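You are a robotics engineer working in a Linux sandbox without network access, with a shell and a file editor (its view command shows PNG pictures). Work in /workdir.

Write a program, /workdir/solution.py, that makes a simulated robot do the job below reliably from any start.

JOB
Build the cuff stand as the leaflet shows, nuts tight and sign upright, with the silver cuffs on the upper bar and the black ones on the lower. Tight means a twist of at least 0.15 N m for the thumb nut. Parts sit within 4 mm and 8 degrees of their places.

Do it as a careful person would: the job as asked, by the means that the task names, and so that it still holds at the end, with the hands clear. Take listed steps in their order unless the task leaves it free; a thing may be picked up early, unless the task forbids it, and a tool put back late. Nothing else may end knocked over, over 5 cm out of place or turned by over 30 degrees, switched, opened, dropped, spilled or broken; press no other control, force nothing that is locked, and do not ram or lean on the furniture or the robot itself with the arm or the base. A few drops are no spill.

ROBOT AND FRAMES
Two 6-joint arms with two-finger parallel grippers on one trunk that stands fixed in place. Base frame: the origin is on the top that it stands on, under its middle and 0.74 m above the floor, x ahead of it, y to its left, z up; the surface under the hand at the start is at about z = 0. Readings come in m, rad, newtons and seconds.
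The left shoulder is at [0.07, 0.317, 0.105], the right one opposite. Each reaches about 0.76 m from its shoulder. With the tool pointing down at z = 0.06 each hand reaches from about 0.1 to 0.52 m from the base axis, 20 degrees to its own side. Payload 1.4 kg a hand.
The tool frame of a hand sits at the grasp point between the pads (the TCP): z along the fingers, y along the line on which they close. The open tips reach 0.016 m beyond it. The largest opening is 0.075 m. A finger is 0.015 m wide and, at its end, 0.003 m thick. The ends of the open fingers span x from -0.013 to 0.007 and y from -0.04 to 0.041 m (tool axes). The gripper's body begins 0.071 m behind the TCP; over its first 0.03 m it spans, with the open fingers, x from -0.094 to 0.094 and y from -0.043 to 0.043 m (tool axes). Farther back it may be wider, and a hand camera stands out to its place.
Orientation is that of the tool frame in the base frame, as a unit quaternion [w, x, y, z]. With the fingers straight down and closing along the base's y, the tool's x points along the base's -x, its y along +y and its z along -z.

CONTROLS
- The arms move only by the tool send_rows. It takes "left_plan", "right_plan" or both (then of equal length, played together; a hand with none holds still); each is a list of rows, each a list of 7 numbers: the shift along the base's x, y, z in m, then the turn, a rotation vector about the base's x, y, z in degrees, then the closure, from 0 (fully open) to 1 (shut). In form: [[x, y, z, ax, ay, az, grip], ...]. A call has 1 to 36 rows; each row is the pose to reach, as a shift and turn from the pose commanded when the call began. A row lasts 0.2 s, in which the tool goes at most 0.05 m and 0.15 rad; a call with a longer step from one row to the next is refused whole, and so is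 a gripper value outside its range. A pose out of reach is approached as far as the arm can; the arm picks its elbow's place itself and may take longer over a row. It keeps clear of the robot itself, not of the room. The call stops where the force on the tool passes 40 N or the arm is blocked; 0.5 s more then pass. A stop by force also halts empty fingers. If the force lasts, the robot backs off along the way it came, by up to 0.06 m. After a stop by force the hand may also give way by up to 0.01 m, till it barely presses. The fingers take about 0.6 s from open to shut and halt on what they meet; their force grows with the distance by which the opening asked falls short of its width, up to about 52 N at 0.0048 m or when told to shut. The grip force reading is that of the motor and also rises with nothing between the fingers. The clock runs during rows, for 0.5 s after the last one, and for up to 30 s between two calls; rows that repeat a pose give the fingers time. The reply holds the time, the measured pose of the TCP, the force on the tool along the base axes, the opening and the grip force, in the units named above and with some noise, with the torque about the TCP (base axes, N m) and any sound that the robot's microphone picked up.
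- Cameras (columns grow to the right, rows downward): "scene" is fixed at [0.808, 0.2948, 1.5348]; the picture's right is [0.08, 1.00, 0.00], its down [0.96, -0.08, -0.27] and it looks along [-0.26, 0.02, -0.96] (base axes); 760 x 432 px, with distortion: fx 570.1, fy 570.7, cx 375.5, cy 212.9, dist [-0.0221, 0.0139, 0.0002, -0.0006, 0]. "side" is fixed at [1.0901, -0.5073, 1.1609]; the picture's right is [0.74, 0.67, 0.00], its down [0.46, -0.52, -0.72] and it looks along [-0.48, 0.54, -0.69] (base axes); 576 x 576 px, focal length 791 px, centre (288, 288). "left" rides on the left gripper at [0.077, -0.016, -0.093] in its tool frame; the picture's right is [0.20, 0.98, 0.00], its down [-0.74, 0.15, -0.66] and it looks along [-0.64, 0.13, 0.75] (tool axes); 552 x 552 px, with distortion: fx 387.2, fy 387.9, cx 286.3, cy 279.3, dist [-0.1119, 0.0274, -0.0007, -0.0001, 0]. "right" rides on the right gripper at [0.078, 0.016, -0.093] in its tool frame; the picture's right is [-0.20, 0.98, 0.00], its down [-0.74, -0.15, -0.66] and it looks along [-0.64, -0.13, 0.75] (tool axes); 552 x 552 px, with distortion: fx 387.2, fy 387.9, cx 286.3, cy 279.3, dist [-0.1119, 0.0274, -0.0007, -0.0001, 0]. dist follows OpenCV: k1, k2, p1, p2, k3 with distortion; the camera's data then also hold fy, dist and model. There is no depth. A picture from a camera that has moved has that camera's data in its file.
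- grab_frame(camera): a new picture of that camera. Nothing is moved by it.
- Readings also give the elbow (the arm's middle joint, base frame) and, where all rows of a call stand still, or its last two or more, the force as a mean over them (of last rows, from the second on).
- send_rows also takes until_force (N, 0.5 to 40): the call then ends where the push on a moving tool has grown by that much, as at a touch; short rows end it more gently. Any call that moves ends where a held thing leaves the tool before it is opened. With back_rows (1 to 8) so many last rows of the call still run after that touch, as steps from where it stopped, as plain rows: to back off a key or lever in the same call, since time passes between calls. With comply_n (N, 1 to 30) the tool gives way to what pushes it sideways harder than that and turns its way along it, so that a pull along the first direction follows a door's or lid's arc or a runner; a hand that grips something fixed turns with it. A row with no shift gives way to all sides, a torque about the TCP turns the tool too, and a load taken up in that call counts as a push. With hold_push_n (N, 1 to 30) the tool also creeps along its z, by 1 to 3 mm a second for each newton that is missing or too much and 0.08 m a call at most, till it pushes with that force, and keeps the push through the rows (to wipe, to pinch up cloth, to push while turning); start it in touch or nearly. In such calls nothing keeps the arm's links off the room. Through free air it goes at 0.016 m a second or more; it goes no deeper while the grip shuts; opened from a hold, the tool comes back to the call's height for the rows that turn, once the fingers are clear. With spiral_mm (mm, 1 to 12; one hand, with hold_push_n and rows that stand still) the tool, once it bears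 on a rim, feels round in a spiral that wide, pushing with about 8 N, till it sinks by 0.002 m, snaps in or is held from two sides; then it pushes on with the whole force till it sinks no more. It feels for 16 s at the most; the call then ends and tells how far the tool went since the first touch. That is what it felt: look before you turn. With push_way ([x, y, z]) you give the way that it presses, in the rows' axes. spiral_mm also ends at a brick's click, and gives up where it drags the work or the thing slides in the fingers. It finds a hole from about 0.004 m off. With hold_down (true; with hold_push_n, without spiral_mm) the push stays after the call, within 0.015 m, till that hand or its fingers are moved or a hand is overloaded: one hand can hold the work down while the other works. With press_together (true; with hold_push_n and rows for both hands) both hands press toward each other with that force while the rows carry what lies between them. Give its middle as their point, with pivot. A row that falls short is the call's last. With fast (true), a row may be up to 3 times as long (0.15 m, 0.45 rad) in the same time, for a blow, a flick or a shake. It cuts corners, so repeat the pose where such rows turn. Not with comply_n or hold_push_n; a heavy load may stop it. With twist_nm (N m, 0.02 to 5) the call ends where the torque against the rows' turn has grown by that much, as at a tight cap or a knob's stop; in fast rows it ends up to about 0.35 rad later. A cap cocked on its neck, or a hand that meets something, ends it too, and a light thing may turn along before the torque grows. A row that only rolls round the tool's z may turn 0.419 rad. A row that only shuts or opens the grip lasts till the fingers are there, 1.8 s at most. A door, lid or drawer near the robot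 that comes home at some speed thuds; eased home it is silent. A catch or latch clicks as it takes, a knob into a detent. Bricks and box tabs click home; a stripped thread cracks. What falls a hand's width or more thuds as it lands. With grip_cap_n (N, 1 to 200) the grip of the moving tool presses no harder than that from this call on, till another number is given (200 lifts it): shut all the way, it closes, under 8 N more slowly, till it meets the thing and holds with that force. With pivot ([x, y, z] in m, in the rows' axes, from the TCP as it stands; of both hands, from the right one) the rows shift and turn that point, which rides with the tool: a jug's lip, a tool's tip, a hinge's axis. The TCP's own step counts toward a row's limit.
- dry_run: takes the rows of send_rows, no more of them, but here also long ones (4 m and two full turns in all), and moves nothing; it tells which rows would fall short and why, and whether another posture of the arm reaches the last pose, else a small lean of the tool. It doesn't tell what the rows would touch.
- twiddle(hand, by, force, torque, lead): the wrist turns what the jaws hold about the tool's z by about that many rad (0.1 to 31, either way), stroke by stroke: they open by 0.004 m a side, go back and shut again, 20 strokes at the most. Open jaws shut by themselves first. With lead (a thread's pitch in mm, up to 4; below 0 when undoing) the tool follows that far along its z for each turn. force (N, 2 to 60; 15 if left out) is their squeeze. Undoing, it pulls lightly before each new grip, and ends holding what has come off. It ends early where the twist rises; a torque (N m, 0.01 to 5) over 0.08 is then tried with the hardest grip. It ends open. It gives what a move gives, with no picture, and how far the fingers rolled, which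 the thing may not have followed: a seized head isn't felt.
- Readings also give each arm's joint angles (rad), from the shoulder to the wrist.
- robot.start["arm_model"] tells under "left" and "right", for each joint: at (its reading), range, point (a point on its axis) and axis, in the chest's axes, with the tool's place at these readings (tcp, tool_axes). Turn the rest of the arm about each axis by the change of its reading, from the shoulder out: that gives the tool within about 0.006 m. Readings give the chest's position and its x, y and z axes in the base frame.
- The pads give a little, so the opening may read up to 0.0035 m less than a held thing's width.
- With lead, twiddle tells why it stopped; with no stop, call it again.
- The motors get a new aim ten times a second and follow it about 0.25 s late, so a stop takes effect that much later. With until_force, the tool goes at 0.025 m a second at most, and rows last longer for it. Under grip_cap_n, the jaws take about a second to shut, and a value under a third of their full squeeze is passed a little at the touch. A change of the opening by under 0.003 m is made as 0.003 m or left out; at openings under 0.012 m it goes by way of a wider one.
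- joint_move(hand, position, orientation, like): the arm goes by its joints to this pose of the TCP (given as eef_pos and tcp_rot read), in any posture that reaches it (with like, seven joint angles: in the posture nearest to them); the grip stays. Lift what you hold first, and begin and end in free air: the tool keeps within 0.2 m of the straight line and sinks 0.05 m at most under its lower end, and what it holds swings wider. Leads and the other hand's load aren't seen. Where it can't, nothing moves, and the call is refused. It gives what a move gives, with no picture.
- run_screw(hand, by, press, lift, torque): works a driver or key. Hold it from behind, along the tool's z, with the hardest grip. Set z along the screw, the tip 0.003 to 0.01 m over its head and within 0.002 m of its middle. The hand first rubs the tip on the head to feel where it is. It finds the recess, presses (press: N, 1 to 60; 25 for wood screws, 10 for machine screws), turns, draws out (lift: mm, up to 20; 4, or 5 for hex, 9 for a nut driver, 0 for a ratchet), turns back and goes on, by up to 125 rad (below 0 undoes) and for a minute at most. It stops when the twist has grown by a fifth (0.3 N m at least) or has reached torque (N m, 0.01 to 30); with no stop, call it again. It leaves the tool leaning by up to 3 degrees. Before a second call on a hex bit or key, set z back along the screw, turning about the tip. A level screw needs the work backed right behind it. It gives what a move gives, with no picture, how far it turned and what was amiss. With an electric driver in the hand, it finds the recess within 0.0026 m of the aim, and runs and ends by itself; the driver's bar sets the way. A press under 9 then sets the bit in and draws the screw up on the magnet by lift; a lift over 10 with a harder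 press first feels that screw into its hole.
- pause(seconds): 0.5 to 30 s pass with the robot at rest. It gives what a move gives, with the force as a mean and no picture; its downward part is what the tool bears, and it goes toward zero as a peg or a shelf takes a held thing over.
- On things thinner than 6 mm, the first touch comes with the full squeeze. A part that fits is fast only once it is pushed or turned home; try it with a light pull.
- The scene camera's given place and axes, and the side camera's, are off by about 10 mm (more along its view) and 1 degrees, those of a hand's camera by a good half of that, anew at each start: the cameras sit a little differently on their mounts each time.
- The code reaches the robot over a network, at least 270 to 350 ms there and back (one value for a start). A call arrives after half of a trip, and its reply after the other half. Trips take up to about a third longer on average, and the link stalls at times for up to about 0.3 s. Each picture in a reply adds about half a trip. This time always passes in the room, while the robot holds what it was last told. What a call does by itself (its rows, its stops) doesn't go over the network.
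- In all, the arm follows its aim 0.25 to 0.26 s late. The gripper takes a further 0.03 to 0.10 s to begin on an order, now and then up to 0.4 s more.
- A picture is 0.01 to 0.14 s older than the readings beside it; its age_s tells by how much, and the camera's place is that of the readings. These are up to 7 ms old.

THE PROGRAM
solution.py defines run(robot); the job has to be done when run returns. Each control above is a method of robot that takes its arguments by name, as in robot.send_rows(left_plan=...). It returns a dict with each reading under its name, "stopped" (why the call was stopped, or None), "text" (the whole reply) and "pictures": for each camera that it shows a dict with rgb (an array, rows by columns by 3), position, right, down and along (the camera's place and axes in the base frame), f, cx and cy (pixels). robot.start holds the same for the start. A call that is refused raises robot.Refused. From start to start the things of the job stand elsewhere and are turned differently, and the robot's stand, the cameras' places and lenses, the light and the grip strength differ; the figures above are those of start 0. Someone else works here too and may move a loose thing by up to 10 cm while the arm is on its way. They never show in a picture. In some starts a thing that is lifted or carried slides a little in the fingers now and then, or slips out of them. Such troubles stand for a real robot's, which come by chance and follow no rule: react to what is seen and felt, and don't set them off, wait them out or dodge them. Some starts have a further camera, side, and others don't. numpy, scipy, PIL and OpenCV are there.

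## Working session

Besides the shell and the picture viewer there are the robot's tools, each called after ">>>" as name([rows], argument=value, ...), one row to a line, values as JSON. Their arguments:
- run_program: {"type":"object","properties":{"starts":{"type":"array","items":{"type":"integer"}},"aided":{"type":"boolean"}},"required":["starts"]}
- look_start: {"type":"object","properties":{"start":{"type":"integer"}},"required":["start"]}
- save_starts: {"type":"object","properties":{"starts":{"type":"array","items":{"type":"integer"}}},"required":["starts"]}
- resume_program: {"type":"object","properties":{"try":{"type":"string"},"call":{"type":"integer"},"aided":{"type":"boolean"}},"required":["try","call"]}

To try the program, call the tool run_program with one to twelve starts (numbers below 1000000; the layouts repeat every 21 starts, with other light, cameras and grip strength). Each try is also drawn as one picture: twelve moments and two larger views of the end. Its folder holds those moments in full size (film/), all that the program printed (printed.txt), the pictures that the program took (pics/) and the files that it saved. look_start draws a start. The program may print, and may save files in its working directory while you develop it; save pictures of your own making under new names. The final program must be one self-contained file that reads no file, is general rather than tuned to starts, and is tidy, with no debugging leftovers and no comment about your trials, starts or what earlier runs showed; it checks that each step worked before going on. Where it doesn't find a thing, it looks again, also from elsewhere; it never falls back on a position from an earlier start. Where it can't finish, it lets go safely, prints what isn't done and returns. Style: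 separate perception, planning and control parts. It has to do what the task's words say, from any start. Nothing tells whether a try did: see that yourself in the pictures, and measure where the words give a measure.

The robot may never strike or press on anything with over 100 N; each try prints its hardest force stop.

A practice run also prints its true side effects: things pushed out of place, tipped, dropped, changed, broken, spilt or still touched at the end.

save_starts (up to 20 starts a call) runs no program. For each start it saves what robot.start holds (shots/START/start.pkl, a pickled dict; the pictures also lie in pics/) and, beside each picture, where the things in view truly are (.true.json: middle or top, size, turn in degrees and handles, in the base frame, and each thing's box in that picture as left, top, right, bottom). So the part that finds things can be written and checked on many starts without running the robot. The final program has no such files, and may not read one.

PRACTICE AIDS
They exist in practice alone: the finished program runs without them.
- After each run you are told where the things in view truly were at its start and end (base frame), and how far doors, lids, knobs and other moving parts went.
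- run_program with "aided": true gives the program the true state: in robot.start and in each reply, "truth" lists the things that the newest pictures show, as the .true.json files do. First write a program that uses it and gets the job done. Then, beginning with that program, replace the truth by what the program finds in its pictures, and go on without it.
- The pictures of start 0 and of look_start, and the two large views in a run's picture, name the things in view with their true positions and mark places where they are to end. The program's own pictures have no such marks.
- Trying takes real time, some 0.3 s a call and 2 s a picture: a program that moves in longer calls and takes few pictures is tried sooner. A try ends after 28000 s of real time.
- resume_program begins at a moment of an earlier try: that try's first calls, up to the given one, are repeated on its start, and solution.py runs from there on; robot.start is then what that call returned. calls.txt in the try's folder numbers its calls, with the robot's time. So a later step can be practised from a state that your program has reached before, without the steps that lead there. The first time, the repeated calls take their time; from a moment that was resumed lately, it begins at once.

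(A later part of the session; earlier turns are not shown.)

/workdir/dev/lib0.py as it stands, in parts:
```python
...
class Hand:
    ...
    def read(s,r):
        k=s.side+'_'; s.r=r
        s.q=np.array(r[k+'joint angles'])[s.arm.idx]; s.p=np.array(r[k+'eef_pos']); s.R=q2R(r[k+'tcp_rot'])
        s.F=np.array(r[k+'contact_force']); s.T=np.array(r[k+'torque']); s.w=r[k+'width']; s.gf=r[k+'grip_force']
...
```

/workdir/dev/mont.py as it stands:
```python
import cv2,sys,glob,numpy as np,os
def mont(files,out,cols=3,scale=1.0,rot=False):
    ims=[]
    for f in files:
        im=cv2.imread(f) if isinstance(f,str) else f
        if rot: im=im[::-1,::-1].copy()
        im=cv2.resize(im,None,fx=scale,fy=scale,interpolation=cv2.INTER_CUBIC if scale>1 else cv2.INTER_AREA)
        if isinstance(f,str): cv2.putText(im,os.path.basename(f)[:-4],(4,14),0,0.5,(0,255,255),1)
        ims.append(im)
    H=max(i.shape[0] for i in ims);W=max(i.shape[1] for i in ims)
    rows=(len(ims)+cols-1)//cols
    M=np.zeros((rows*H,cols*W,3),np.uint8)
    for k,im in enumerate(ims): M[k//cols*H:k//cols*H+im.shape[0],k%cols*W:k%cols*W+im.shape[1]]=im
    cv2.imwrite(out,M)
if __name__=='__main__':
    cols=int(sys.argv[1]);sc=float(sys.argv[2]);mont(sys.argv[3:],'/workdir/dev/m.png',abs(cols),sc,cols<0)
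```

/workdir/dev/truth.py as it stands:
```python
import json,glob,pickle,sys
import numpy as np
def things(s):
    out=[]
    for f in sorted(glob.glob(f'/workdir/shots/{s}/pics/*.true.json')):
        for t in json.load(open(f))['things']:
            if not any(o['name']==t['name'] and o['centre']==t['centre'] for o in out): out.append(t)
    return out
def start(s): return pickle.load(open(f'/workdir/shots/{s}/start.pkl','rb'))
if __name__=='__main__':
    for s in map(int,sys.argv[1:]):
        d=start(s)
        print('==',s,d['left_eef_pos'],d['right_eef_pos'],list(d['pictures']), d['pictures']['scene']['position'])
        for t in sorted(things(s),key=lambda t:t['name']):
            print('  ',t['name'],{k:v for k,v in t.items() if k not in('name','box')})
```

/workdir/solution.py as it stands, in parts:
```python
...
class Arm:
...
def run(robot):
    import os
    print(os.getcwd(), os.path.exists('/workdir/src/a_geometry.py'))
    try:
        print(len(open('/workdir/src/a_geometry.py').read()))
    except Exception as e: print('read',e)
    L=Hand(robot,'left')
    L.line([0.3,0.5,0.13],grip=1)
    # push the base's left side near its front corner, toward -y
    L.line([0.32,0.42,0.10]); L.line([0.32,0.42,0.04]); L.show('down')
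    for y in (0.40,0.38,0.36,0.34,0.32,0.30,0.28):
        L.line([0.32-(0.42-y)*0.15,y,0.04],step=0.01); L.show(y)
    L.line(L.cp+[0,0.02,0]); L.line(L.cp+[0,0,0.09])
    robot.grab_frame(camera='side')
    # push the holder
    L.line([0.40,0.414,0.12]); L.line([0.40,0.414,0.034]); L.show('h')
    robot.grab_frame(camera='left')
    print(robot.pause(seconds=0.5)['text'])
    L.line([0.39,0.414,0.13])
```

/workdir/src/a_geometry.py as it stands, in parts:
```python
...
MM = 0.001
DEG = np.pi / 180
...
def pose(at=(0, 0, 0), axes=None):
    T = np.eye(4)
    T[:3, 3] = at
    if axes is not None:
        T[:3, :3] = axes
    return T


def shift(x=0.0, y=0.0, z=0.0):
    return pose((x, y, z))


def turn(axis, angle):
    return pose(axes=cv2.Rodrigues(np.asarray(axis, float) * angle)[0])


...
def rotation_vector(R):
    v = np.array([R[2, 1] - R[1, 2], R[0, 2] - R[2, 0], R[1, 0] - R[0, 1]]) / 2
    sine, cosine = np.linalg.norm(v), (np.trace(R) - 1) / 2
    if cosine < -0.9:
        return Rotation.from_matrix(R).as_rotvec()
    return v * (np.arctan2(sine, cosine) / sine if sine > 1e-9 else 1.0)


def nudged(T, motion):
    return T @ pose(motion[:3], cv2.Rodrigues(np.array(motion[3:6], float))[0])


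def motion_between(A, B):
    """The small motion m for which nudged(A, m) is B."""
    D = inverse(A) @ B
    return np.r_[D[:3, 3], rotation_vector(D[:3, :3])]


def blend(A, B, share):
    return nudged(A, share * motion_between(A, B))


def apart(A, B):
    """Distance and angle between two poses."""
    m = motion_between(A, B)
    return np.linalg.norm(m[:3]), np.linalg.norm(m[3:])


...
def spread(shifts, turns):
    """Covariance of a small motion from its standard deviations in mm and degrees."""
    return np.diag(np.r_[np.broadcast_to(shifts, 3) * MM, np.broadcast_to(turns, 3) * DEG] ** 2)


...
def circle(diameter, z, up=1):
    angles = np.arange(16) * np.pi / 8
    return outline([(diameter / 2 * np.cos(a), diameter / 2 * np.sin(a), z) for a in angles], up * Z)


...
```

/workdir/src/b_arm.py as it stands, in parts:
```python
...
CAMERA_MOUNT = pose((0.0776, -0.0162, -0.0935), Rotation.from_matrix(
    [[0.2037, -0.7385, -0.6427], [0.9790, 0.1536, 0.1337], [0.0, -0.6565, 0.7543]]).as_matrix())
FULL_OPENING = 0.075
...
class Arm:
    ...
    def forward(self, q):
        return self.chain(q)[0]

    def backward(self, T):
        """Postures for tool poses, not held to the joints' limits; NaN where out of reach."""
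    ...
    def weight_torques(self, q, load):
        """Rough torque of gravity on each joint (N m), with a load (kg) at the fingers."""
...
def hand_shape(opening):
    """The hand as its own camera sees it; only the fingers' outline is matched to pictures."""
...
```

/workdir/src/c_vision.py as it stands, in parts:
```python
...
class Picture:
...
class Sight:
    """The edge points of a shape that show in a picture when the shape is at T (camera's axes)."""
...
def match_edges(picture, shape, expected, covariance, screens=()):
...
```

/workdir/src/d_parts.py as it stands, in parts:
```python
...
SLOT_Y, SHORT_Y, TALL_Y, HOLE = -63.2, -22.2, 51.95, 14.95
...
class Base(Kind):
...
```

View /workdir/dev/m.png

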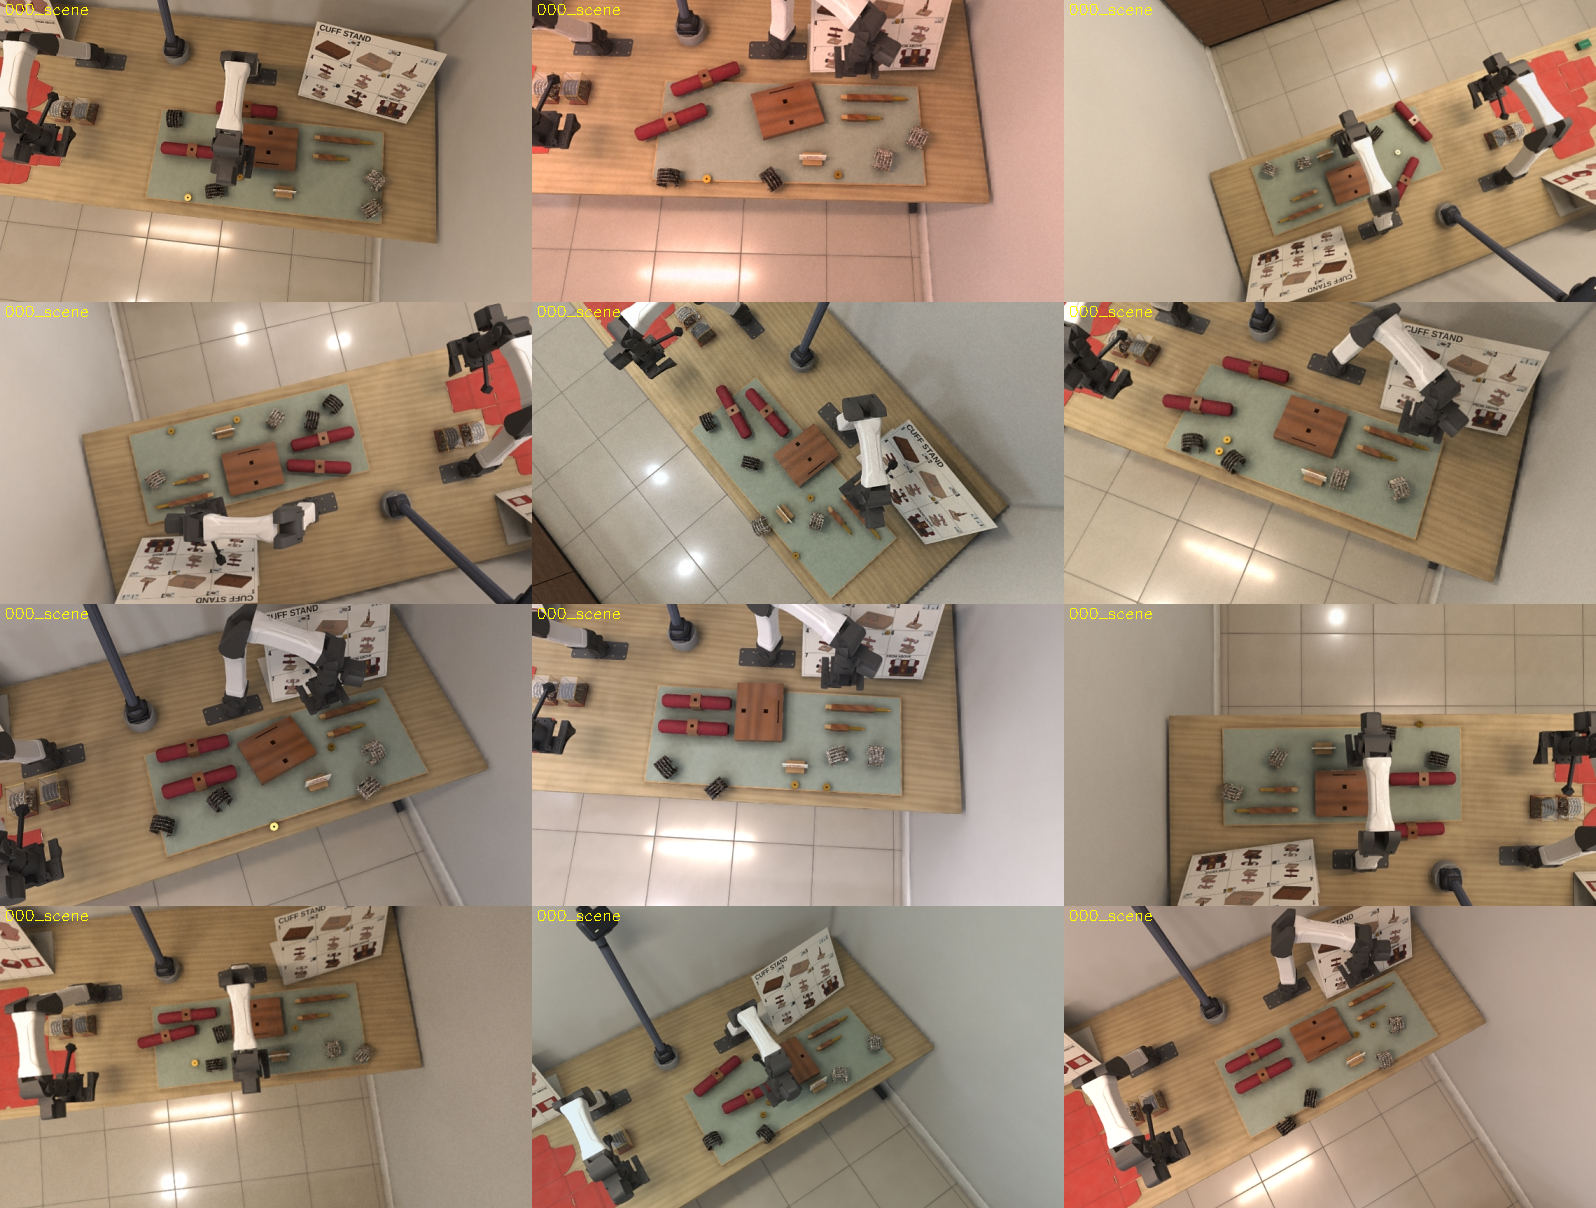

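```bash
cd /workdir; cat > src/e_belief.py <<'EOF'
from d_parts import *  # dev


# ----------------------------------------------------------------------------------------------
# Perception: one Kalman filter over the arm's errors, the cameras' places and the things' poses
# ----------------------------------------------------------------------------------------------

def adjoint(T):
    """Carries a small motion from a pose's own axes to those that the pose is given in."""
    A = np.kron(np.eye(2), T[:3, :3])
    A[:3, 3:] = np.cross(T[:3, 3], T[:3, :3].T).T
    return A


def level_spread(T, shifts_mm, turns_deg):
    """Like spread, but given along the world's axes for a thing at T."""
    A = np.kron(np.eye(2), T[:3, :3].T)
    return A @ spread(shifts_mm, turns_deg) @ A.T


class Frame:
    """A pose, with its small motion for a change in each of the filter's unknowns."""

    def __init__(self, T, gain):
        self.T, self.gain = T, gain

    def __matmul__(self, other):
        T, gain = (other.T, other.gain) if isinstance(other, Frame) else (other, 0)
        return Frame(self.T @ T, adjoint(inverse(T)) @ self.gain + gain)

    def inverse(self):
        return Frame(inverse(self.T), -adjoint(self.T) @ self.gain)


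class Body:
    """Something with a pose of its own, which is given in its parent's axes or the world's."""

    def __init__(self, name, kind, slot):
        self.name, self.kind, self.slot = name, kind, slot
        self.T = self.parent = None


class Belief:
    OFFSET_DOUBT = np.array([1.5, 1.5, 1.5, 2.5, 2.5, 2.5]) * DEG
    FLEX = np.array([0, 0.05, 0.05, 0.4, 0.4, 0.4]) * DEG
    PLAY = np.array([0, 0, 0, 0.1, 0.1, 0.1]) * DEG
    WOBBLE = np.array([0.08, 0.05, 0.06, 0.12, 0.12, 0.12]) * DEG

    def __init__(self, arm, posture):
        self.arm, self.posture, self.load = arm, posture, 0.0
        self.errors = np.array([np.zeros(6), self.FLEX, self.PLAY, np.zeros(6)])
        self.P = np.diag(np.r_[self.OFFSET_DOUBT, 0.7 * self.FLEX, 0.8 * self.PLAY, self.WOBBLE] ** 2)
        self.bodies = []
        self.hand = Body('hand', None, None)
        self.foot, self.camera = self.add('foot'), self.add('camera')
        self.place(self.foot, pose(arm.foot), spread((8, 5, 3), (0.5, 0.8, 0.3)))
        self.place(self.camera, CAMERA_MOUNT, spread((3, 4, 5.5), 0.4), self.hand)

    def add(self, name, kind=None):
        body = Body(name, kind, slice(len(self.P), len(self.P) + 6))
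        self.P = np.pad(self.P, (0, 6))
        self.bodies.append(body)
        return body

    def place(self, body, T, covariance, parent=None):
        """Forgets all about the body and starts from this pose."""
        body.T, body.parent = T, parent
        self.P[body.slot], self.P[:, body.slot] = 0, 0
        self.loosen(body, covariance)

    def loosen(self, body, covariance):
        self.P[body.slot, body.slot] += covariance

    def attach(self, body, parent):
        """From now on the body moves with that parent, or with nothing."""
        frame = self.frame(body) if parent is None else self.between(parent, body)
        change = np.eye(len(self.P))
        change[body.slot] = frame.gain
        self.P = change @ self.P @ change.T
        body.T, body.parent = frame.T, parent

    def arrive(self, posture):
        """A new reading of the joints; the more a joint has turned, the less its wobble is known."""
        turned = np.abs(posture - self.posture)
        kept = np.r_[np.ones(18), np.exp(-turned / 0.05 - turned.max() / 0.3), np.ones(len(self.P) - 24)]
        self.P *= np.outer(kept, kept)
        self.P[18:24, 18:24] += np.diag(self.WOBBLE ** 2 * (1 - kept[18:24] ** 2))
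        self.errors[3] *= kept[18:24]
        self.posture = posture

    def _error_terms(self, postures):
        torques = self.arm.weight_torques(postures, self.load)
        return np.stack([np.ones_like(torques), torques, np.tanh(torques / 0.05), np.ones_like(torques)], axis=-2)

    def true_postures(self, readings):
        return readings + (self._error_terms(readings) * self.errors).sum(-2)

    def readings_for(self, postures):
        return 2 * postures - self.true_postures(2 * postures - self.true_postures(postures))

    @property
    def stand(self):
        """Carries the arm's own axes to the world's."""
        return self.foot.T @ pose(-self.arm.foot)

    def frame(self, body):
        gain = np.zeros((6, len(self.P)))
        if body is self.hand:
            tools = self.arm.forward(self.true_postures(self.posture) + 1e-5 * np.eye(7, 6, -1))
            joints = np.array([motion_between(tools[0], T) / 1e-5 for T in tools[1:]]).T
            gain[:, :24] = np.hstack([joints * terms for terms in self._error_terms(self.posture)])
            return self.frame(self.foot) @ pose(-self.arm.foot) @ Frame(tools[0], gain)
        gain[:, body.slot] = np.eye(6)
        own = Frame(body.T, gain)
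        return own if body.parent is None else self.frame(body.parent) @ own

    def between(self, origin, body):
        return self.frame(origin).inverse() @ self.frame(body)

    def where(self, body):
        if body is self.hand:
            return self.stand @ self.arm.forward(self.true_postures(self.posture))
        return body.T if body.parent is None else self.where(body.parent) @ body.T

    def doubt(self, frame):
        return frame.gain @ self.P @ frame.gain.T

    def observe(self, frame, T, information):
        """Takes in that the frame is at T, as surely as the information matrix says."""
        weight = information @ np.linalg.inv(np.eye(6) + self.doubt(frame) @ information)
        blend_in = self.P @ frame.gain.T @ weight
        change = blend_in @ motion_between(frame.T, T)
        self.P = self.P - blend_in @ frame.gain @ self.P
        self.P = (self.P + self.P.T) / 2
        self.errors += change[:24].reshape(4, 6)
        for body in self.bodies:
            if body.T is not None:
                body.T = nudged(body.T, change[body.slot])
EOF
cat > src/g_control.py <<'EOF'
from e_belief import *  # dev


# ----------------------------------------------------------------------------------------------
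# Control: rows for the left hand. Postures and poses are the true ones, as the belief has them
# ----------------------------------------------------------------------------------------------

class Trouble(Exception):
    """A step did not work."""


def read_pose(reply, side='left'):
    return pose(reply[f'{side}_eef_pos'], Rotation.from_quat(np.roll(reply[f'{side}_tcp_rot'], -1)).as_matrix())


class Hand:
    ROW_SHIFT, ROW_TURN, MOST_ROWS = 0.045, 0.14, 36

    def __init__(self, robot, belief):
        self.robot, self.belief, self.arm = robot, belief, belief.arm
        self._read(robot.start)
        self.aim = read_pose(robot.start)
        self.target = belief.posture
        self.trim = np.zeros(6)
        self.asked_opening, self.squeeze = self.opening, 200

    def _read(self, reply):
        self.belief.arrive(self.arm.backward(read_pose(reply)))
        self.opening, self.force = reply['left_width'], np.array(reply['left_contact_force'])
        self.reply = reply  # dev

    @property
    def T(self):
        return self.belief.where(self.belief.hand)

    @property
    def posture(self):
        return self.belief.true_postures(self.belief.posture)

    def posture_for(self, T):
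        return self.arm.backward(inverse(self.belief.stand) @ T)

    def play(self, readings, openings=None, **options):
        """One row for each posture, which is given as the joints are to read it."""
        openings = np.broadcast_to(self.asked_opening if openings is None else openings, len(readings))
        aims = self.arm.forward(np.array(readings) + self.trim)
        for first in range(0, len(aims), self.MOST_ROWS):
            part = slice(first, first + self.MOST_ROWS)
            rows = [[*(T[:3, 3] - self.aim[:3, 3]), *rotation_vector(T[:3, :3] @ self.aim[:3, :3].T) / DEG,
                     np.clip(1 - opening / FULL_OPENING, 0, 1)] for T, opening in zip(aims[part], openings[part])]
            reply = self.robot.send_rows(left_plan=np.array(rows).tolist(), grip_cap_n=self.squeeze, **options)
            self._read(reply)
            self.aim, self.target, self.asked_opening = aims[part][-1], readings[part][-1], openings[part][-1]
            if reply['stopped']:
                self.aim, self.target, self.trim = read_pose(reply), self.belief.posture, np.zeros(6)
                raise Trouble(f"the arm was stopped ({reply['stopped']})")

    def paced(self, readings, pace):
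        """Rows from the present target through these postures, starting and ending gently."""
        corners = np.array([self.target, *readings])
        fine = np.vstack([np.linspace(a, b, int(np.abs(b - a).max() / 0.01) + 2)[1:]
                          for a, b in zip(corners, corners[1:])])
        fine = np.vstack([self.target, fine])
        tools = self.arm.forward(fine)
        moved = np.linalg.norm(np.diff(tools[:, :3, 3], axis=0), axis=1)
        turned = np.linalg.norm(np.diff(tools[:, :3, :3], axis=0), axis=(1, 2)) / np.sqrt(2)
        way = np.r_[0, np.cumsum(np.maximum(moved / self.ROW_SHIFT, turned / self.ROW_TURN) / pace + 1e-9)]
        count = int(way[-1]) + 3
        speeds = np.minimum(np.minimum(np.arange(count), np.arange(count)[::-1]) * 0.4 + 0.4, 1)
        marks = np.cumsum(speeds) / speeds.sum() * way[-1]
        return np.stack([np.interp(marks, way, joint) for joint in fine.T], axis=1)

    def follow(self, postures, pace=1.0, opening=None):
        """Moves through the postures, straight in the joints' space between them."""
        self.play(self.paced(self.belief.readings_for(np.array(postures)), pace), opening)

    def line(self, *poses, pace=0.3, opening=None):
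        """Moves the tool along straight lines through the poses."""
        start = self.belief.stand @ self.arm.forward(self.belief.true_postures(self.target))
        steps = [blend(A, B, share) for A, B in zip((start, *poses), poses) for share in np.linspace(0, 1, 7)[1:]]
        postures = self.posture_for(np.array(steps))
        if np.isnan(postures).any():
            raise Trouble('a pose is out of reach')
        self.follow(postures, pace, opening)

    def settle(self, T, within=0.5 * MM):
        """Brings the tool to the pose in free air, leading the soft joints by what they trail."""
        wanted = self.belief.readings_for(self.posture_for(T))
        if np.abs(wanted - self.target).max() > 0.01:
            self.line(T)
        for _ in range(5):
            distance, angle = apart(self.T, T)
            print('   settle', round(distance * 1000, 2), round(angle / DEG, 2), np.round((wanted - self.belief.posture) / DEG, 2), np.round(self.trim / DEG, 2))  # dev
            if distance < within and angle < within / 0.07:
                break
            self.trim = np.clip(self.trim + self.target - self.belief.posture, -0.03, 0.03)
            self.play([wanted] * 2)

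    def grip(self, opening, squeeze=200):
        self.squeeze = squeeze
        self.play([self.target] * 2, opening)
EOF
cat > dev/aid.py <<'EOF'
"""dev only: truth adapter and recorder"""
import sys,pickle,time,json,os; sys.path[:0]=['/workdir/src','/workdir/dev']
from g_control import *
np.set_printoptions(precision=2,suppress=True,linewidth=200)
K=np.repeat([1000,57.3],3)
def draw(pic,items,sc=1):
    im=cv2.resize(pic.rgb[:,:,::-1].astype(np.uint8),None,fx=sc,fy=sc,interpolation=cv2.INTER_CUBIC)
    for sh,T,scr,col in items:
        for u in Sight(pic,sh,T,scr).pixels: cv2.circle(im,np.int32(((u+.5)*sc-.5)*16),10,col,-1,cv2.LINE_AA,4)
    return im
EOF
cat > dev/x1.py <<'EOF'
from aid import *
def run(robot):
    st=robot.start; arm=Arm(st['arm_model']['left'],np.array(st['chest position']))
    b=Belief(arm,arm.backward(read_pose(st))); h=Hand(robot,b)
    base=b.add('base',Base()); W=shift(.345,.4,.035)@turn(Z,np.pi/2)
    b.place(base,W,spread((5,5,.3),(.1,.1,2))); n=[0]
    def look(fingers=False):
        pic=Picture(robot.grab_frame(camera='left')['pictures']['left'])
        b.arrive(arm.backward(pic.given_pose@inverse(CAMERA_MOUNT)))
        hs,fs=hand_shape(h.opening)
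        if fingers:
            f=b.between(b.camera,b.hand); m=match_edges(pic,fs,f.T,b.doubt(f)+spread(.3,.1)); print('fingers',m.share,motion_between(f.T,m.T)*K); b.observe(f,m.T,m.information)
        f=b.between(b.camera,base); scr=[(hs,inverse(b.camera.T),.003)]
        m=match_edges(pic,base.kind.shape,f.T,2*b.doubt(f)+spread(.5,.2),scr)
        print('base',round(m.share,2),m.count,motion_between(f.T,m.T)*K,np.sqrt(np.diag(b.doubt(f)))*K)
        if m.share>.6: b.observe(f,m.T,m.information@np.linalg.inv(np.eye(6)+spread(.1,.03)@m.information))
        n[0]+=1; cv2.imwrite(f'o{n[0]:02d}.png',draw(pic,[(base.kind.shape,b.between(b.camera,base).T,scr,(0,255,0)),(fs,inverse(b.camera.T),[],(0,0,255))]))
    look(True)
    D=turn(Y,np.pi)
    for yaw,tilt,dx,dy,z in ((0,0,-.02,0,.16),(70,0,0,-.04,.15),(-60,0,0,.04,.15),(0,25,-.06,0,.15),(40,-15,0,0,.11)):
        h.follow([h.posture_for(shift(.345+dx,.4+dy,z)@turn(Z,yaw*DEG)@turn(Y,-tilt*DEG)@D)]); look(True)
    print(b.errors/DEG, motion_between(CAMERA_MOUNT,b.camera.T)*K, motion_between(pose(arm.foot),b.foot.T)*K, motion_between(W,base.T)*K)
    mid=(SHORT_Y+TALL_Y)/2*MM
    Gs=[shift(y=mid)@turn(Z,k*np.pi)@D@shift(x=-.001,z=-.015) for k in (0,1)]
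    for G in Gs: print(h.posture_for(base.T@G)/DEG)
    G=min(Gs,key=lambda G:h.posture_for(base.T@G)[5])
    h.follow([h.posture_for(base.T@shift(z=.03)@G)],opening=.071); look(True)
    h.settle(base.T@shift(z=.006)@G,.3*MM); look(); h.settle(base.T@shift(z=.006)@G,.3*MM); look()
    for z in (.002,0,-.002,-.004,-.006,-.009):
        h.line(base.T@shift(z=z)@G); print(z,motion_between(base.T@G,h.T)*K,h.force)
    look()
    h.line(base.T@shift(z=-.005)@G)
    h.grip(0); print('grip',h.opening,h.reply['left_grip_force'],motion_between(base.T@G,h.T)*K); look()
    W0=base.T.copy(); b.attach(base,b.hand); b.loosen(base,spread(2,2)); T0=W0@G
    for z in (0,.005,.01,.02,.03):
        h.line(shift(z=z)@T0); print(z,motion_between(T0,h.T)*K,h.force,h.opening)
    look(); print('base',motion_between(W0,b.where(base))*K)
    q0=h.posture_for(T0)[5]; sgn=1 if h.posture_for(W0@turn(Z,.1)@G)[5]>q0 else -1
    h.line(*[shift(z=.03)@W0@turn(Z,sgn*a*DEG)@G for a in range(15,151,15)],pace=.5); print(h.opening,h.posture/DEG)
    b.loosen(base,spread(2,2)); look(); W1=W0@turn(Z,sgn*150*DEG); print('base',motion_between(W1,b.where(base))*K)
    robot.grab_frame(camera='scene')
    h.line(shift(z=-.005)@W1@G); h.grip(.071); h.line(shift(z=.06)@W1@G); b.place(base,W1,spread((5,5,.3),(.1,.1,3))); look()
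    print('base',motion_between(W1,b.where(base))*K)
EOF
cat > dev/use.sh <<'EOF'
#!/bin/bash
# make solution.py a stub that runs a dev script
echo "import sys; sys.path[:0]=['/workdir/src','/workdir/dev']
from $1 import run" > /workdir/solution.py
EOF
chmod +x dev/use.sh; dev/use.sh x1; python3 dev/truth.py 1 | cut -c1-150
```

```text
== 1 [0.3981, 0.2973, 0.1343] [0.3982, -0.2978, 0.1312] ['scene', 'right', 'left', 'side'] [0.6525 0.4229 1.2464]
   black polish cuff {'centre': [0.525, 0.229, 0.04], 'size': [0.045, 0.065, 0.062], 'yaw': 14.0, 'tilt': 0, 'foot_top_z': [0.009, 0.071]}
   black polish cuff {'centre': [0.279, 0.044, 0.04], 'size': [0.045, 0.065, 0.062], 'yaw': 94.0, 'tilt': 0, 'foot_top_z': [0.009, 0.071]}
   boxed cuff {'centre': [0.285, -0.295, 0.034], 'size': [0.084, 0.058, 0.068], 'yaw': 180.0, 'tilt': 0, 'foot_top_z': [0.0, 0.068]}
   boxed cuff {'centre': [0.285, -0.39, 0.034], 'size': [0.084, 0.058, 0.068], 'yaw': 180.0, 'tilt': 0, 'foot_top_z': [0.0, 0.068]}
   cream sign {'centre': [0.5, 0.47, 0.037], 'size': [0.08, 0.003, 0.045], 'yaw': 90.0, 'tilt': 0, 'foot_top_z': [0.014, 0.059]}
   green work board {'centre': [0.405, 0.4, 0.005], 'size': [0.84, 0.34, 0.009], 'yaw': 90.0, 'tilt': 0, 'foot_top_z': [0.0, 0.009]}
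   short post {'centre': [0.36, 0.629, 0.019], 'size': [0.02, 0.02, 0.135], 'yaw': -72.0, 'tilt': 90, 'foot_top_z': [0.009, 0.029]}
   sign holder {'centre': [0.5, 0.47, 0.016], 'size': [0.06, 0.04, 0.014], 'yaw': 90.0, 'tilt': 0, 'foot_top_z': [0.009, 0.023]}
   silver cuff {'centre': [0.428, 0.781, 0.04], 'size': [0.045, 0.065, 0.062], 'yaw': -44.0, 'tilt': 0, 'foot_top_z': [0.009, 0.071]}
   silver cuff {'centre': [0.526, 0.774, 0.04], 'size': [0.045, 0.065, 0.062], 'yaw': -141.0, 'tilt': 0, 'foot_top_z': [0.009, 0.071]}
   stand base {'centre': [0.345, 0.4, 0.022], 'size': [0.2, 0.156, 0.026], 'yaw': 90.0, 'tilt': 0, 'foot_top_z': [0.009, 0.035]}
   tall post {'centre': [0.29, 0.671, 0.019], 'size': [0.02, 0.02, 0.22], 'yaw': -19.0, 'tilt': 90, 'foot_top_z': [0.009, 0.029]}
   thumb nut {'centre': [0.464, 0.307, 0.015], 'size': [0.024, 0.023, 0.012], 'yaw': -63.0, 'tilt': 0, 'foot_top_z': [0.009, 0.021]}
   thumb nut {'centre': [0.557, 0.135, 0.015], 'size': [0.024, 0.023, 0.012], 'yaw': -125.0, 'tilt': 0, 'foot_top_z': [0.009, 0.021]}
   velvet bar {'centre': [0.211, 0.303, 0.027], 'size': [0.228, 0.046, 0.046], 'yaw': -89.0, 'tilt': 12, 'foot_top_z': [0.0, 0.055]}
   velvet bar {'centre': [0.39, 0.13, 0.032], 'size': [0.228, 0.046, 0.046], 'yaw': 90.0, 'tilt': 0, 'foot_top_z': [0.009, 0.055]}
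```

>>> run_program(starts=[1])

```text
start 1: the program crashed; ended at 47 s after 28 calls; force stops 1, the hardest at 54 N; side effects: cs base is still touched; picture: runs/009_start1/film.png
truly, at the start (base frame, m): stand base middle [0.345, 0.4, 0.022], turned 90.0 degrees; short post middle [0.36, 0.629, 0.019], turned -72.0 degrees; velvet bar middle [0.211, 0.303, 0.027], turned -89.0 degrees; black polish cuff middle [0.525, 0.229, 0.04], turned 14.0 degrees; black polish cuff middle [0.279, 0.044, 0.04], turned 94.0 degrees; tall post middle [0.29, 0.671, 0.019], turned -19.0 degrees; velvet bar middle [0.39, 0.13, 0.032], turned 90.0 degrees; silver cuff middle [0.428, 0.781, 0.04], turned -44.0 degrees; silver cuff middle [0.526, 0.774, 0.04], turned -141.0 degrees; cream sign middle [0.5, 0.47, 0.037], turned 90.0 degrees; thumb nut middle [0.464, 0.307, 0.015], turned -63.0 degrees; thumb nut middle [0.557, 0.135, 0.015], turned -125.0 degrees; boxed cuff middle [0.285, -0.295, 0.034], turned 180.0 degrees; green work board middle [0.405, 0.4, 0.005], turned 90.0 degrees; boxed cuff middle [0.285, -0.39, 0.034], turned 180.0 degrees; sign holder middle [0.5, 0.47, 0.016], turned 90.0 degrees
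truly, at the end (base frame, m): stand base middle [0.345, 0.4, 0.022], turned 90.0 degrees; short post middle [0.36, 0.629, 0.019], turned -58.0 degrees; velvet bar middle [0.211, 0.303, 0.027], turned -89.0 degrees; black polish cuff middle [0.525, 0.229, 0.04], turned 14.0 degrees; black polish cuff middle [0.279, 0.044, 0.04], turned 94.0 degrees; tall post middle [0.29, 0.671, 0.019], turned -10.0 degrees; velvet bar middle [0.39, 0.13, 0.032], turned 90.0 degrees; silver cuff middle [0.428, 0.781, 0.04], turned -44.0 degrees; silver cuff middle [0.526, 0.774, 0.04], turned -141.0 degrees; cream sign middle [0.5, 0.47, 0.037], turned 90.0 degrees; thumb nut middle [0.464, 0.307, 0.015], turned -63.0 degrees; thumb nut middle [0.557, 0.135, 0.015], turned -125.0 degrees; green work board middle [0.405, 0.4, 0.005], turned 90.0 degrees; boxed cuff middle [0.285, -0.295, 0.034], turned 180.0 degrees; boxed cuff middle [0.285, -0.39, 0.034], turned 180.0 degrees; sign holder middle [0.5, 0.47, 0.016], turned 90.0 degrees
7.87  10.97 110.53  59.22  90.55  62.14]
[ -11.26    4.62  117.88   58.34   90.32 -101.26]
fingers 0.963330395069136 [-0.02  0.   -0.01  0.02 -0.05  0.03]
base 0.98 180 [ 0.39 -1.23  0.09 -0.01  0.05 -0.2 ] [0.75 1.04 0.45 0.19 0.17 0.16]
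   settle 3.05 4.78 [ 1.37  0.34  1.1  -2.9   1.89  3.63] [0. 0. 0. 0. 0. 0.]
   settle 6.16 3.52 [-0.19  0.2   0.05 -1.25  0.07  1.55] [ 1.37  0.34  1.1  -1.72  1.72  1.72]
   settle 6.38 3.37 [-0.01  0.26 -0.13 -1.13  0.06  1.57] [ 1.17  0.55  1.15 -1.72  1.72  1.72]
   settle 6.48 3.43 [-0.05  0.09  0.02 -1.27  0.03  1.52] [ 1.17  0.81  1.03 -1.72  1.72  1.72]
   settle 6.65 3.43 [-0.05  0.08 -0.01 -1.22  0.03  1.52] [ 1.11  0.9   1.05 -1.72  1.72  1.72]
base 0.98 131 [ 1.77  0.43 -0.86  0.21  0.14  0.17] [0.63 0.9  0.41 0.17 0.14 0.15]
   settle 6.33 3.58 [ 0.05  0.07  0.53 -1.81  0.18  1.36] [ 1.06  0.98  1.04 -1.72  1.72  1.72]
   settle 6.83 3.5 [ 0.03 -0.01  0.47 -1.85  0.06  1.18] [ 1.1   0.72  1.36 -1.72  1.7   1.72]
   settle 7.61 3.53 [-0.01  0.25  0.03 -1.4   0.03  1.3 ] [ 1.13  0.72  1.72 -1.72  1.72  1.72]
   settle 8.36 3.63 [-0.16  0.14 -0.06 -1.33 -0.16  1.23] [ 1.11  0.97  1.72 -1.72  1.72  1.72]
   settle 7.26 3.57 [-0.04  0.31 -0.   -1.4  -0.13  1.35] [ 0.95  1.1   1.66 -1.72  1.56  1.72]
base 0.98 129 [ 0.41  1.11 -3.63  0.68  0.28  0.02] [0.39 0.51 0.32 0.13 0.1  0.12]
0.002 [-3.86 -4.05  2.57  1.66 -0.28  3.42] [-2.7 -6.7 33.9]
Traceback (most recent call last):
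  File "/workdir/dev/x1.py", line 30, in run
    h.line(base.T@shift(z=z)@G); print(z,motion_between(base.T@G,h.T)*K,h.force)
    ~~~~~~^^^^^^^^^^^^^^^^^^^^^
  File "/workdir/src/g_control.py", line 84, in line
    self.follow(postures, pace, opening)
    ~~~~~~~~~~~^^^^^^^^^^^^^^^^^^^^^^^^^
  File "/workdir/src/g_control.py", line 75, in follow
    self.play(self.paced(self.belief.readings_for(np.array(postures)), pace), opening)
    ~~~~~~~~~^^^^^^^^^^^^^^^^^^^^^^^^^^^^^^^^^^^^^^^^^^^^^^^^^^^^^^^^^^^^^^^^^^^^^^^^^
  File "/workdir/src/g_control.py", line 56, in play
    raise Trouble(f"the arm was stopped ({reply['stopped']})")
g_control.Trouble: the arm was stopped (stopped in row 3 (left hand): the force on the tool passed its limit at 54 N (the readings are from after the stop); the commanded pose is now the measured one)
```

```bash
cd /workdir; head -30 runs/009_start1/printed.txt; cat runs/009_start1/calls.txt | cut -c1-200; python3 dev/mont.py 3 0.9 runs/009_start1/o0{1,2,6,7,8,9}.png
```

```text
fingers 0.9019790104145304 [ 5.92 -4.74 -9.93  0.59 -0.62 -0.23]
base 0.86 195 [-0.21  5.13 -0.85  1.24 -0.62  1.71] [16.06 20.04 11.4   3.4   2.56  3.56]
fingers 0.9414197873071036 [-0.1  -0.08 -0.04  0.01 -0.1  -0.01]
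base 0.98 297 [ 1.12 -1.38  0.6  -0.19 -0.48 -0.08] [2.63 2.86 1.49 0.52 0.46 0.29]
fingers 0.9859266283327757 [-0.06 -0.02 -0.01  0.05 -0.09  0.03]
base 0.91 302 [ 0.06 -1.17  0.52 -0.05 -0.28  0.02] [1.07 1.14 0.53 0.25 0.26 0.2 ]
fingers 0.9548208530512069 [-0.06 -0.01 -0.02 -0.01 -0.02  0.01]
base 0.98 276 [-0.07 -0.15 -0.28  0.19  0.02 -0.28] [0.93 1.01 0.44 0.23 0.21 0.18]
fingers 0.927867423773759 [-0.02 -0.01 -0.02  0.04 -0.05  0.  ]
base 0.97 297 [-0.33  0.94 -0.7   0.28  0.16  0.06] [1.14 1.37 1.32 0.28 0.27 0.21]
fingers 0.9708311478927856 [-0.03 -0.01 -0.01  0.02 -0.05  0.02]
base 0.95 230 [-0.96  1.29 -0.14  0.39 -0.04 -0.09] [0.83 1.   0.58 0.22 0.2  0.18]
[[-0.11  0.38 -0.21 -0.34 -0.59 -1.58]
 [ 0.    0.04  0.05  0.41  0.4   0.4 ]
 [ 0.    0.    0.    0.09  0.1   0.1 ]
 [-0.04 -0.01 -0.03 -0.11 -0.02 -0.01]] [ 3.13 -0.44 11.93  0.48  0.19  0.69] [-0.19 -0.03 -0.71 -0.15 -0.87  0.01] [ 0.16  0.12  0.01  0.02 -0.01  0.  ]
[-27.87  10.97 110.53  59.22  90.55  62.14]
[ -11.26    4.62  117.88   58.34   90.32 -101.26]
fingers 0.963330395069136 [-0.02  0.   -0.01  0.02 -0.05  0.03]
base 0.98 180 [ 0.39 -1.23  0.09 -0.01  0.05 -0.2 ] [0.75 1.04 0.45 0.19 0.17 0.16]
   settle 3.05 4.78 [ 1.37  0.34  1.1  -2.9   1.89  3.63] [0. 0. 0. 0. 0. 0.]
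   settle 6.16 3.52 [-0.19  0.2   0.05 -1.25  0.07  1.55] [ 1.37  0.34  1.1  -1.72  1.72  1.72]
   settle 6.38 3.37 [-0.01  0.26 -0.13 -1.13  0.06  1.57] [ 1.17  0.55  1.15 -1.72  1.72  1.72]
   settle 6.48 3.43 [-0.05  0.09  0.02 -1.27  0.03  1.52] [ 1.17  0.81  1.03 -1.72  1.72  1.72]
   settle 6.65 3.43 [-0.05  0.08 -0.01 -1.22  0.03  1.52] [ 1.11  0.9   1.05 -1.72  1.72  1.72]
base 0.98 131 [ 1.77  0.43 -0.86  0.21  0.14  0.17] [0.63 0.9  0.41 0.17 0.14 0.15]
   settle 6.33 3.58 [ 0.05  0.07  0.53 -1.81  0.18  1.36] [ 1.06  0.98  1.04 -1.72  1.72  1.72]
   settle 6.83 3.5 [ 0.03 -0.01  0.47 -1.85  0.06  1.18] [ 1.1   0.72  1.36 -1.72  1.7   1.72]
   settle 7.61 3.53 [-0.01  0.25  0.03 -1.4   0.03  1.3 ] [ 1.13  0.72  1.72 -1.72  1.72  1.72]
   settle 8.36 3.63 [-0.16  0.14 -0.06 -1.33 -0.16  1.23] [ 1.11  0.97  1.72 -1.72  1.72  1.72]
1 0.2 s grab_frame
2 3.3 s send_rows
3 3.7 s grab_frame
4 7.5 s send_rows
5 7.9 s grab_frame
6 13.2 s send_rows
7 13.7 s grab_frame
8 17.5 s send_rows
9 17.8 s grab_frame
10 21.3 s send_rows
11 21.6 s grab_frame
12 27.0 s send_rows
13 27.3 s grab_frame
14 29.6 s send_rows
15 30.9 s send_rows
16 32.1 s send_rows
17 33.3 s send_rows
18 34.5 s send_rows
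19 35.8 s send_rows
20 36.1 s grab_frame
21 37.9 s send_rows
22 39.2 s send_rows
23 40.4 s send_rows
24 41.7 s send_rows
25 42.9 s send_rows
26 43.2 s grab_frame
27 45.5 s send_rows
28 46.9 s send_rows
```

View /workdir/dev/m.png

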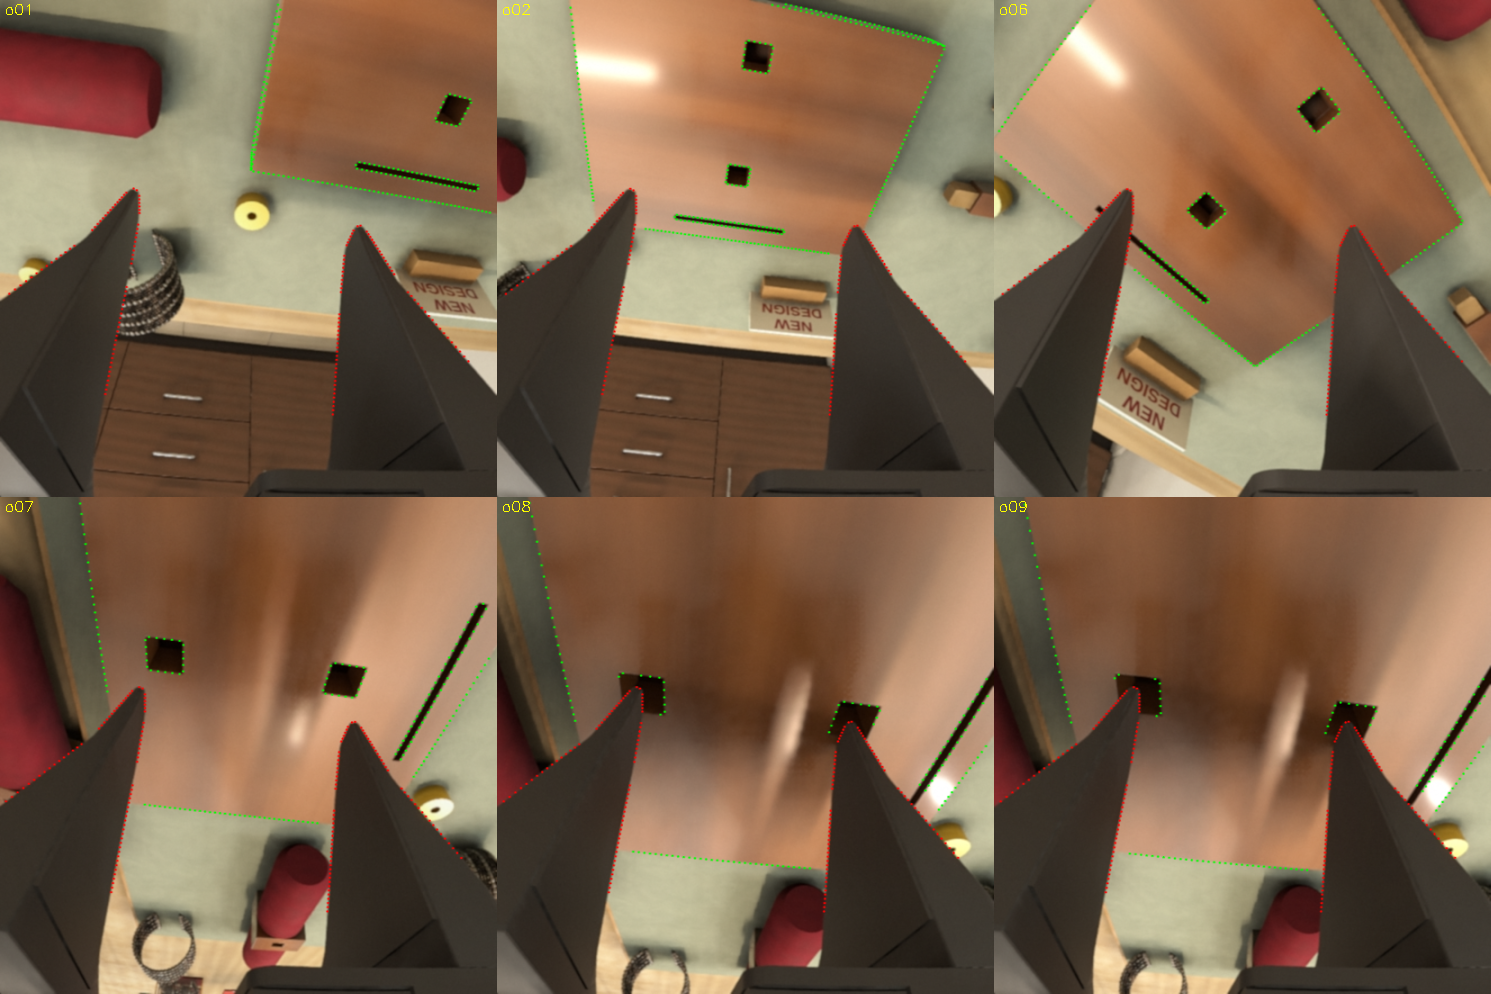

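```bash
cd /workdir; python3 - <<'EOF'
import re
s=open('src/g_control.py').read()
s=s.replace("""            self._read(reply)
            self.aim, self.target""","""            self._read(reply)
            print('     >', len(rows), 'rows; trail', np.round(motion_between(read_pose(reply), aims[part][-1]) * np.repeat([1000, 57.3], 3), 1), 'F', self.force, 'w', self.opening, {k: v for k, v in reply.items() if not k.startswith(('left_', 'right_', 'chest', 'text', 'pictures', 'truth')) and v}, [l for l in reply['text'].split('\\n') if not l.startswith(('left_', 'right_', 'chest', 'time'))])  # dev
            self.aim, self.target""")
open('src/g_control.py','w').write(s)
s=open('dev/x1.py').read()
s=s.replace("    h.settle(base.T@shift(z=.006)@G,.3*MM); look(); h.settle","    h.settle(base.T@shift(z=.03)@G,.3*MM); return\n    h.settle(base.T@shift(z=.006)@G,.3*MM); look(); h.settle")
open('dev/x1.py','w').write(s)
EOF
```

```text
(no output)
```

>>> run_program(starts=[1])

```text
start 1: the program ran to its end; ended at 35 s after 18 calls; force stops 0; side effects: none; picture: runs/010_start1/film.png
truly, at the start (base frame, m): stand base middle [0.345, 0.4, 0.022], turned 90.0 degrees; short post middle [0.36, 0.629, 0.019], turned -72.0 degrees; velvet bar middle [0.211, 0.303, 0.027], turned -89.0 degrees; black polish cuff middle [0.525, 0.229, 0.04], turned 14.0 degrees; black polish cuff middle [0.279, 0.044, 0.04], turned 94.0 degrees; tall post middle [0.29, 0.671, 0.019], turned -19.0 degrees; velvet bar middle [0.39, 0.13, 0.032], turned 90.0 degrees; silver cuff middle [0.428, 0.781, 0.04], turned -44.0 degrees; silver cuff middle [0.526, 0.774, 0.04], turned -141.0 degrees; cream sign middle [0.5, 0.47, 0.037], turned 90.0 degrees;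 thumb nut middle [0.464, 0.307, 0.015], turned -63.0 degrees; thumb nut middle [0.557, 0.135, 0.015], turned -125.0 degrees; boxed cuff middle [0.285, -0.295, 0.034], turned 180.0 degrees; green work board middle [0.405, 0.4, 0.005], turned 90.0 degrees; boxed cuff middle [0.285, -0.39, 0.034], turned 180.0 degrees; sign holder middle [0.5, 0.47, 0.016], turned 90.0 degrees
truly, at the end (base frame, m): stand base middle [0.345, 0.4, 0.022], turned 90.0 degrees; short post middle [0.36, 0.629, 0.019], turned -72.0 degrees; velvet bar middle [0.211, 0.303, 0.027], turned -89.0 degrees; black polish cuff middle [0.525, 0.229, 0.04], turned 14.0 degrees; black polish cuff middle [0.279, 0.044, 0.04], turned 94.0 degrees; tall post middle [0.29, 0.671, 0.019], turned -19.0 degrees; velvet bar middle [0.39, 0.13, 0.032], turned 90.0 degrees; silver cuff middle [0.428, 0.781, 0.04], turned -44.0 degrees; silver cuff middle [0.526, 0.774, 0.04], turned -141.0 degrees; cream sign middle [0.5, 0.47, 0.037], turned 90.0 degrees; thumb nut middle [0.464, 0.307, 0.015], turned -63.0 degrees; thumb nut middle [0.557, 0.135, 0.015], turned -125.0 degrees; green work board middle [0.405, 0.4, 0.005], turned 90.0 degrees; boxed cuff middle [0.285, -0.295, 0.034], turned 180.0 degrees; boxed cuff middle [0.285, -0.39, 0.034], turned 180.0 degrees; sign holder middle [0.5, 0.47, 0.016], turned 90.0 degrees
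.745]"]
fingers 0.9684161221700996 [-0.04 -0.01 -0.01  0.02 -0.05  0.02]
base 0.96 230 [-1.23  0.93  0.15  0.35 -0.05 -0.1 ] [0.83 1.   0.58 0.22 0.2  0.18]
[[-0.15  0.35 -0.17 -0.36 -0.64 -1.62]
 [ 0.    0.04  0.05  0.42  0.39  0.4 ]
 [ 0.    0.    0.    0.1   0.09  0.1 ]
 [-0.07  0.   -0.02 -0.11  0.01 -0.01]] [ 3.13 -0.44 11.93  0.48  0.19  0.68] [-0.46  0.09 -0.56 -0.1  -0.82  0.01] [ 0.19  0.42  0.01  0.02 -0.   -0.  ]
[-27.9   10.93 110.58  59.18  90.48  62.09]
[ -11.29    4.55  117.94   58.31   90.26 -101.3 ]
     > 19 rows; trail [ 0.7  3.8  2.3 -1.   2.  -1.5] F [4.8 0.4 0.9] w 0.071 {'time': 27.3, "left joints allow a turn about the tool's z of": [0.175, -4.014]} ["left joints allow a turn about the tool's z of: [0.175, -4.014]"]
fingers 0.9639518846058983 [-0.02  0.   -0.01  0.02 -0.05  0.03]
base 0.98 180 [ 0.48 -1.19  0.04  0.01  0.04 -0.21] [0.75 1.04 0.45 0.19 0.17 0.16]
   settle 3.01 4.18 [ 1.06  0.12  1.32 -2.81  1.65  2.7 ] [0. 0. 0. 0. 0. 0.]
     > 2 rows; trail [ 1.   3.1  2.5 -0.9  2.3 -2.4] F [5.2 2.7 0.8] w 0.071 {'time': 29.5, "left joints allow a turn about the tool's z of": [0.175, -4.014]} ["left joints allow a turn about the tool's z of: [0.175, -4.014]"]
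   settle 5.91 3.4 [ 0.17  0.26 -0.06 -0.58  0.39  1.89] [ 1.08 -0.14  0.96 -1.72  1.67  1.72]
     > 2 rows; trail [ 0.6  3.5  3.1 -0.8  2.3 -2.2] F [4.1 0.1 0.9] w 0.071 {'time': 30.8, "left joints allow a turn about the tool's z of": [0.175, -4.014]} ["left joints allow a turn about the tool's z of: [0.175, -4.014]"]
   settle 6.27 3.42 [ 0.1   0.11  0.03 -0.67  0.36  1.83] [ 1.25  0.12  0.91 -1.72  1.72  1.72]
     > 2 rows; trail [ 0.7  3.7  2.7 -0.8  2.  -2.3] F [2.  0.8 1.5] w 0.071 {'time': 32.0, "left joints allow a turn about the tool's z of": [0.175, -4.014]} ["left joints allow a turn about the tool's z of: [0.175, -4.014]"]
   settle 7.4 3.52 [-0.16  0.12 -0.26 -0.42  0.11  1.73] [ 1.35  0.22  0.93 -1.72  1.72  1.72]
     > 2 rows; trail [ 1.1  3.7  3.2 -0.7  2.1 -2.4] F [-3.8  0.  -0.4] w 0.071 {'time': 33.3, "left joints allow a turn about the tool's z of": [0.175, -4.014]} ["left joints allow a turn about the tool's z of: [0.175, -4.014]"]
   settle 6.44 3.49 [-0.08  0.08  0.02 -0.5   0.14  1.81] [ 1.2   0.35  0.67 -1.72  1.72  1.72]
     > 2 rows; trail [ 0.8  3.   3.5 -0.9  2.1 -2.3] F [-2.6 -1.2 -1.1] w 0.071 {'time': 34.5, "left joints allow a turn about the tool's z of": [0.175, -4.014]} ["left joints allow a turn about the tool's z of: [0.175, -4.014]"]
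```

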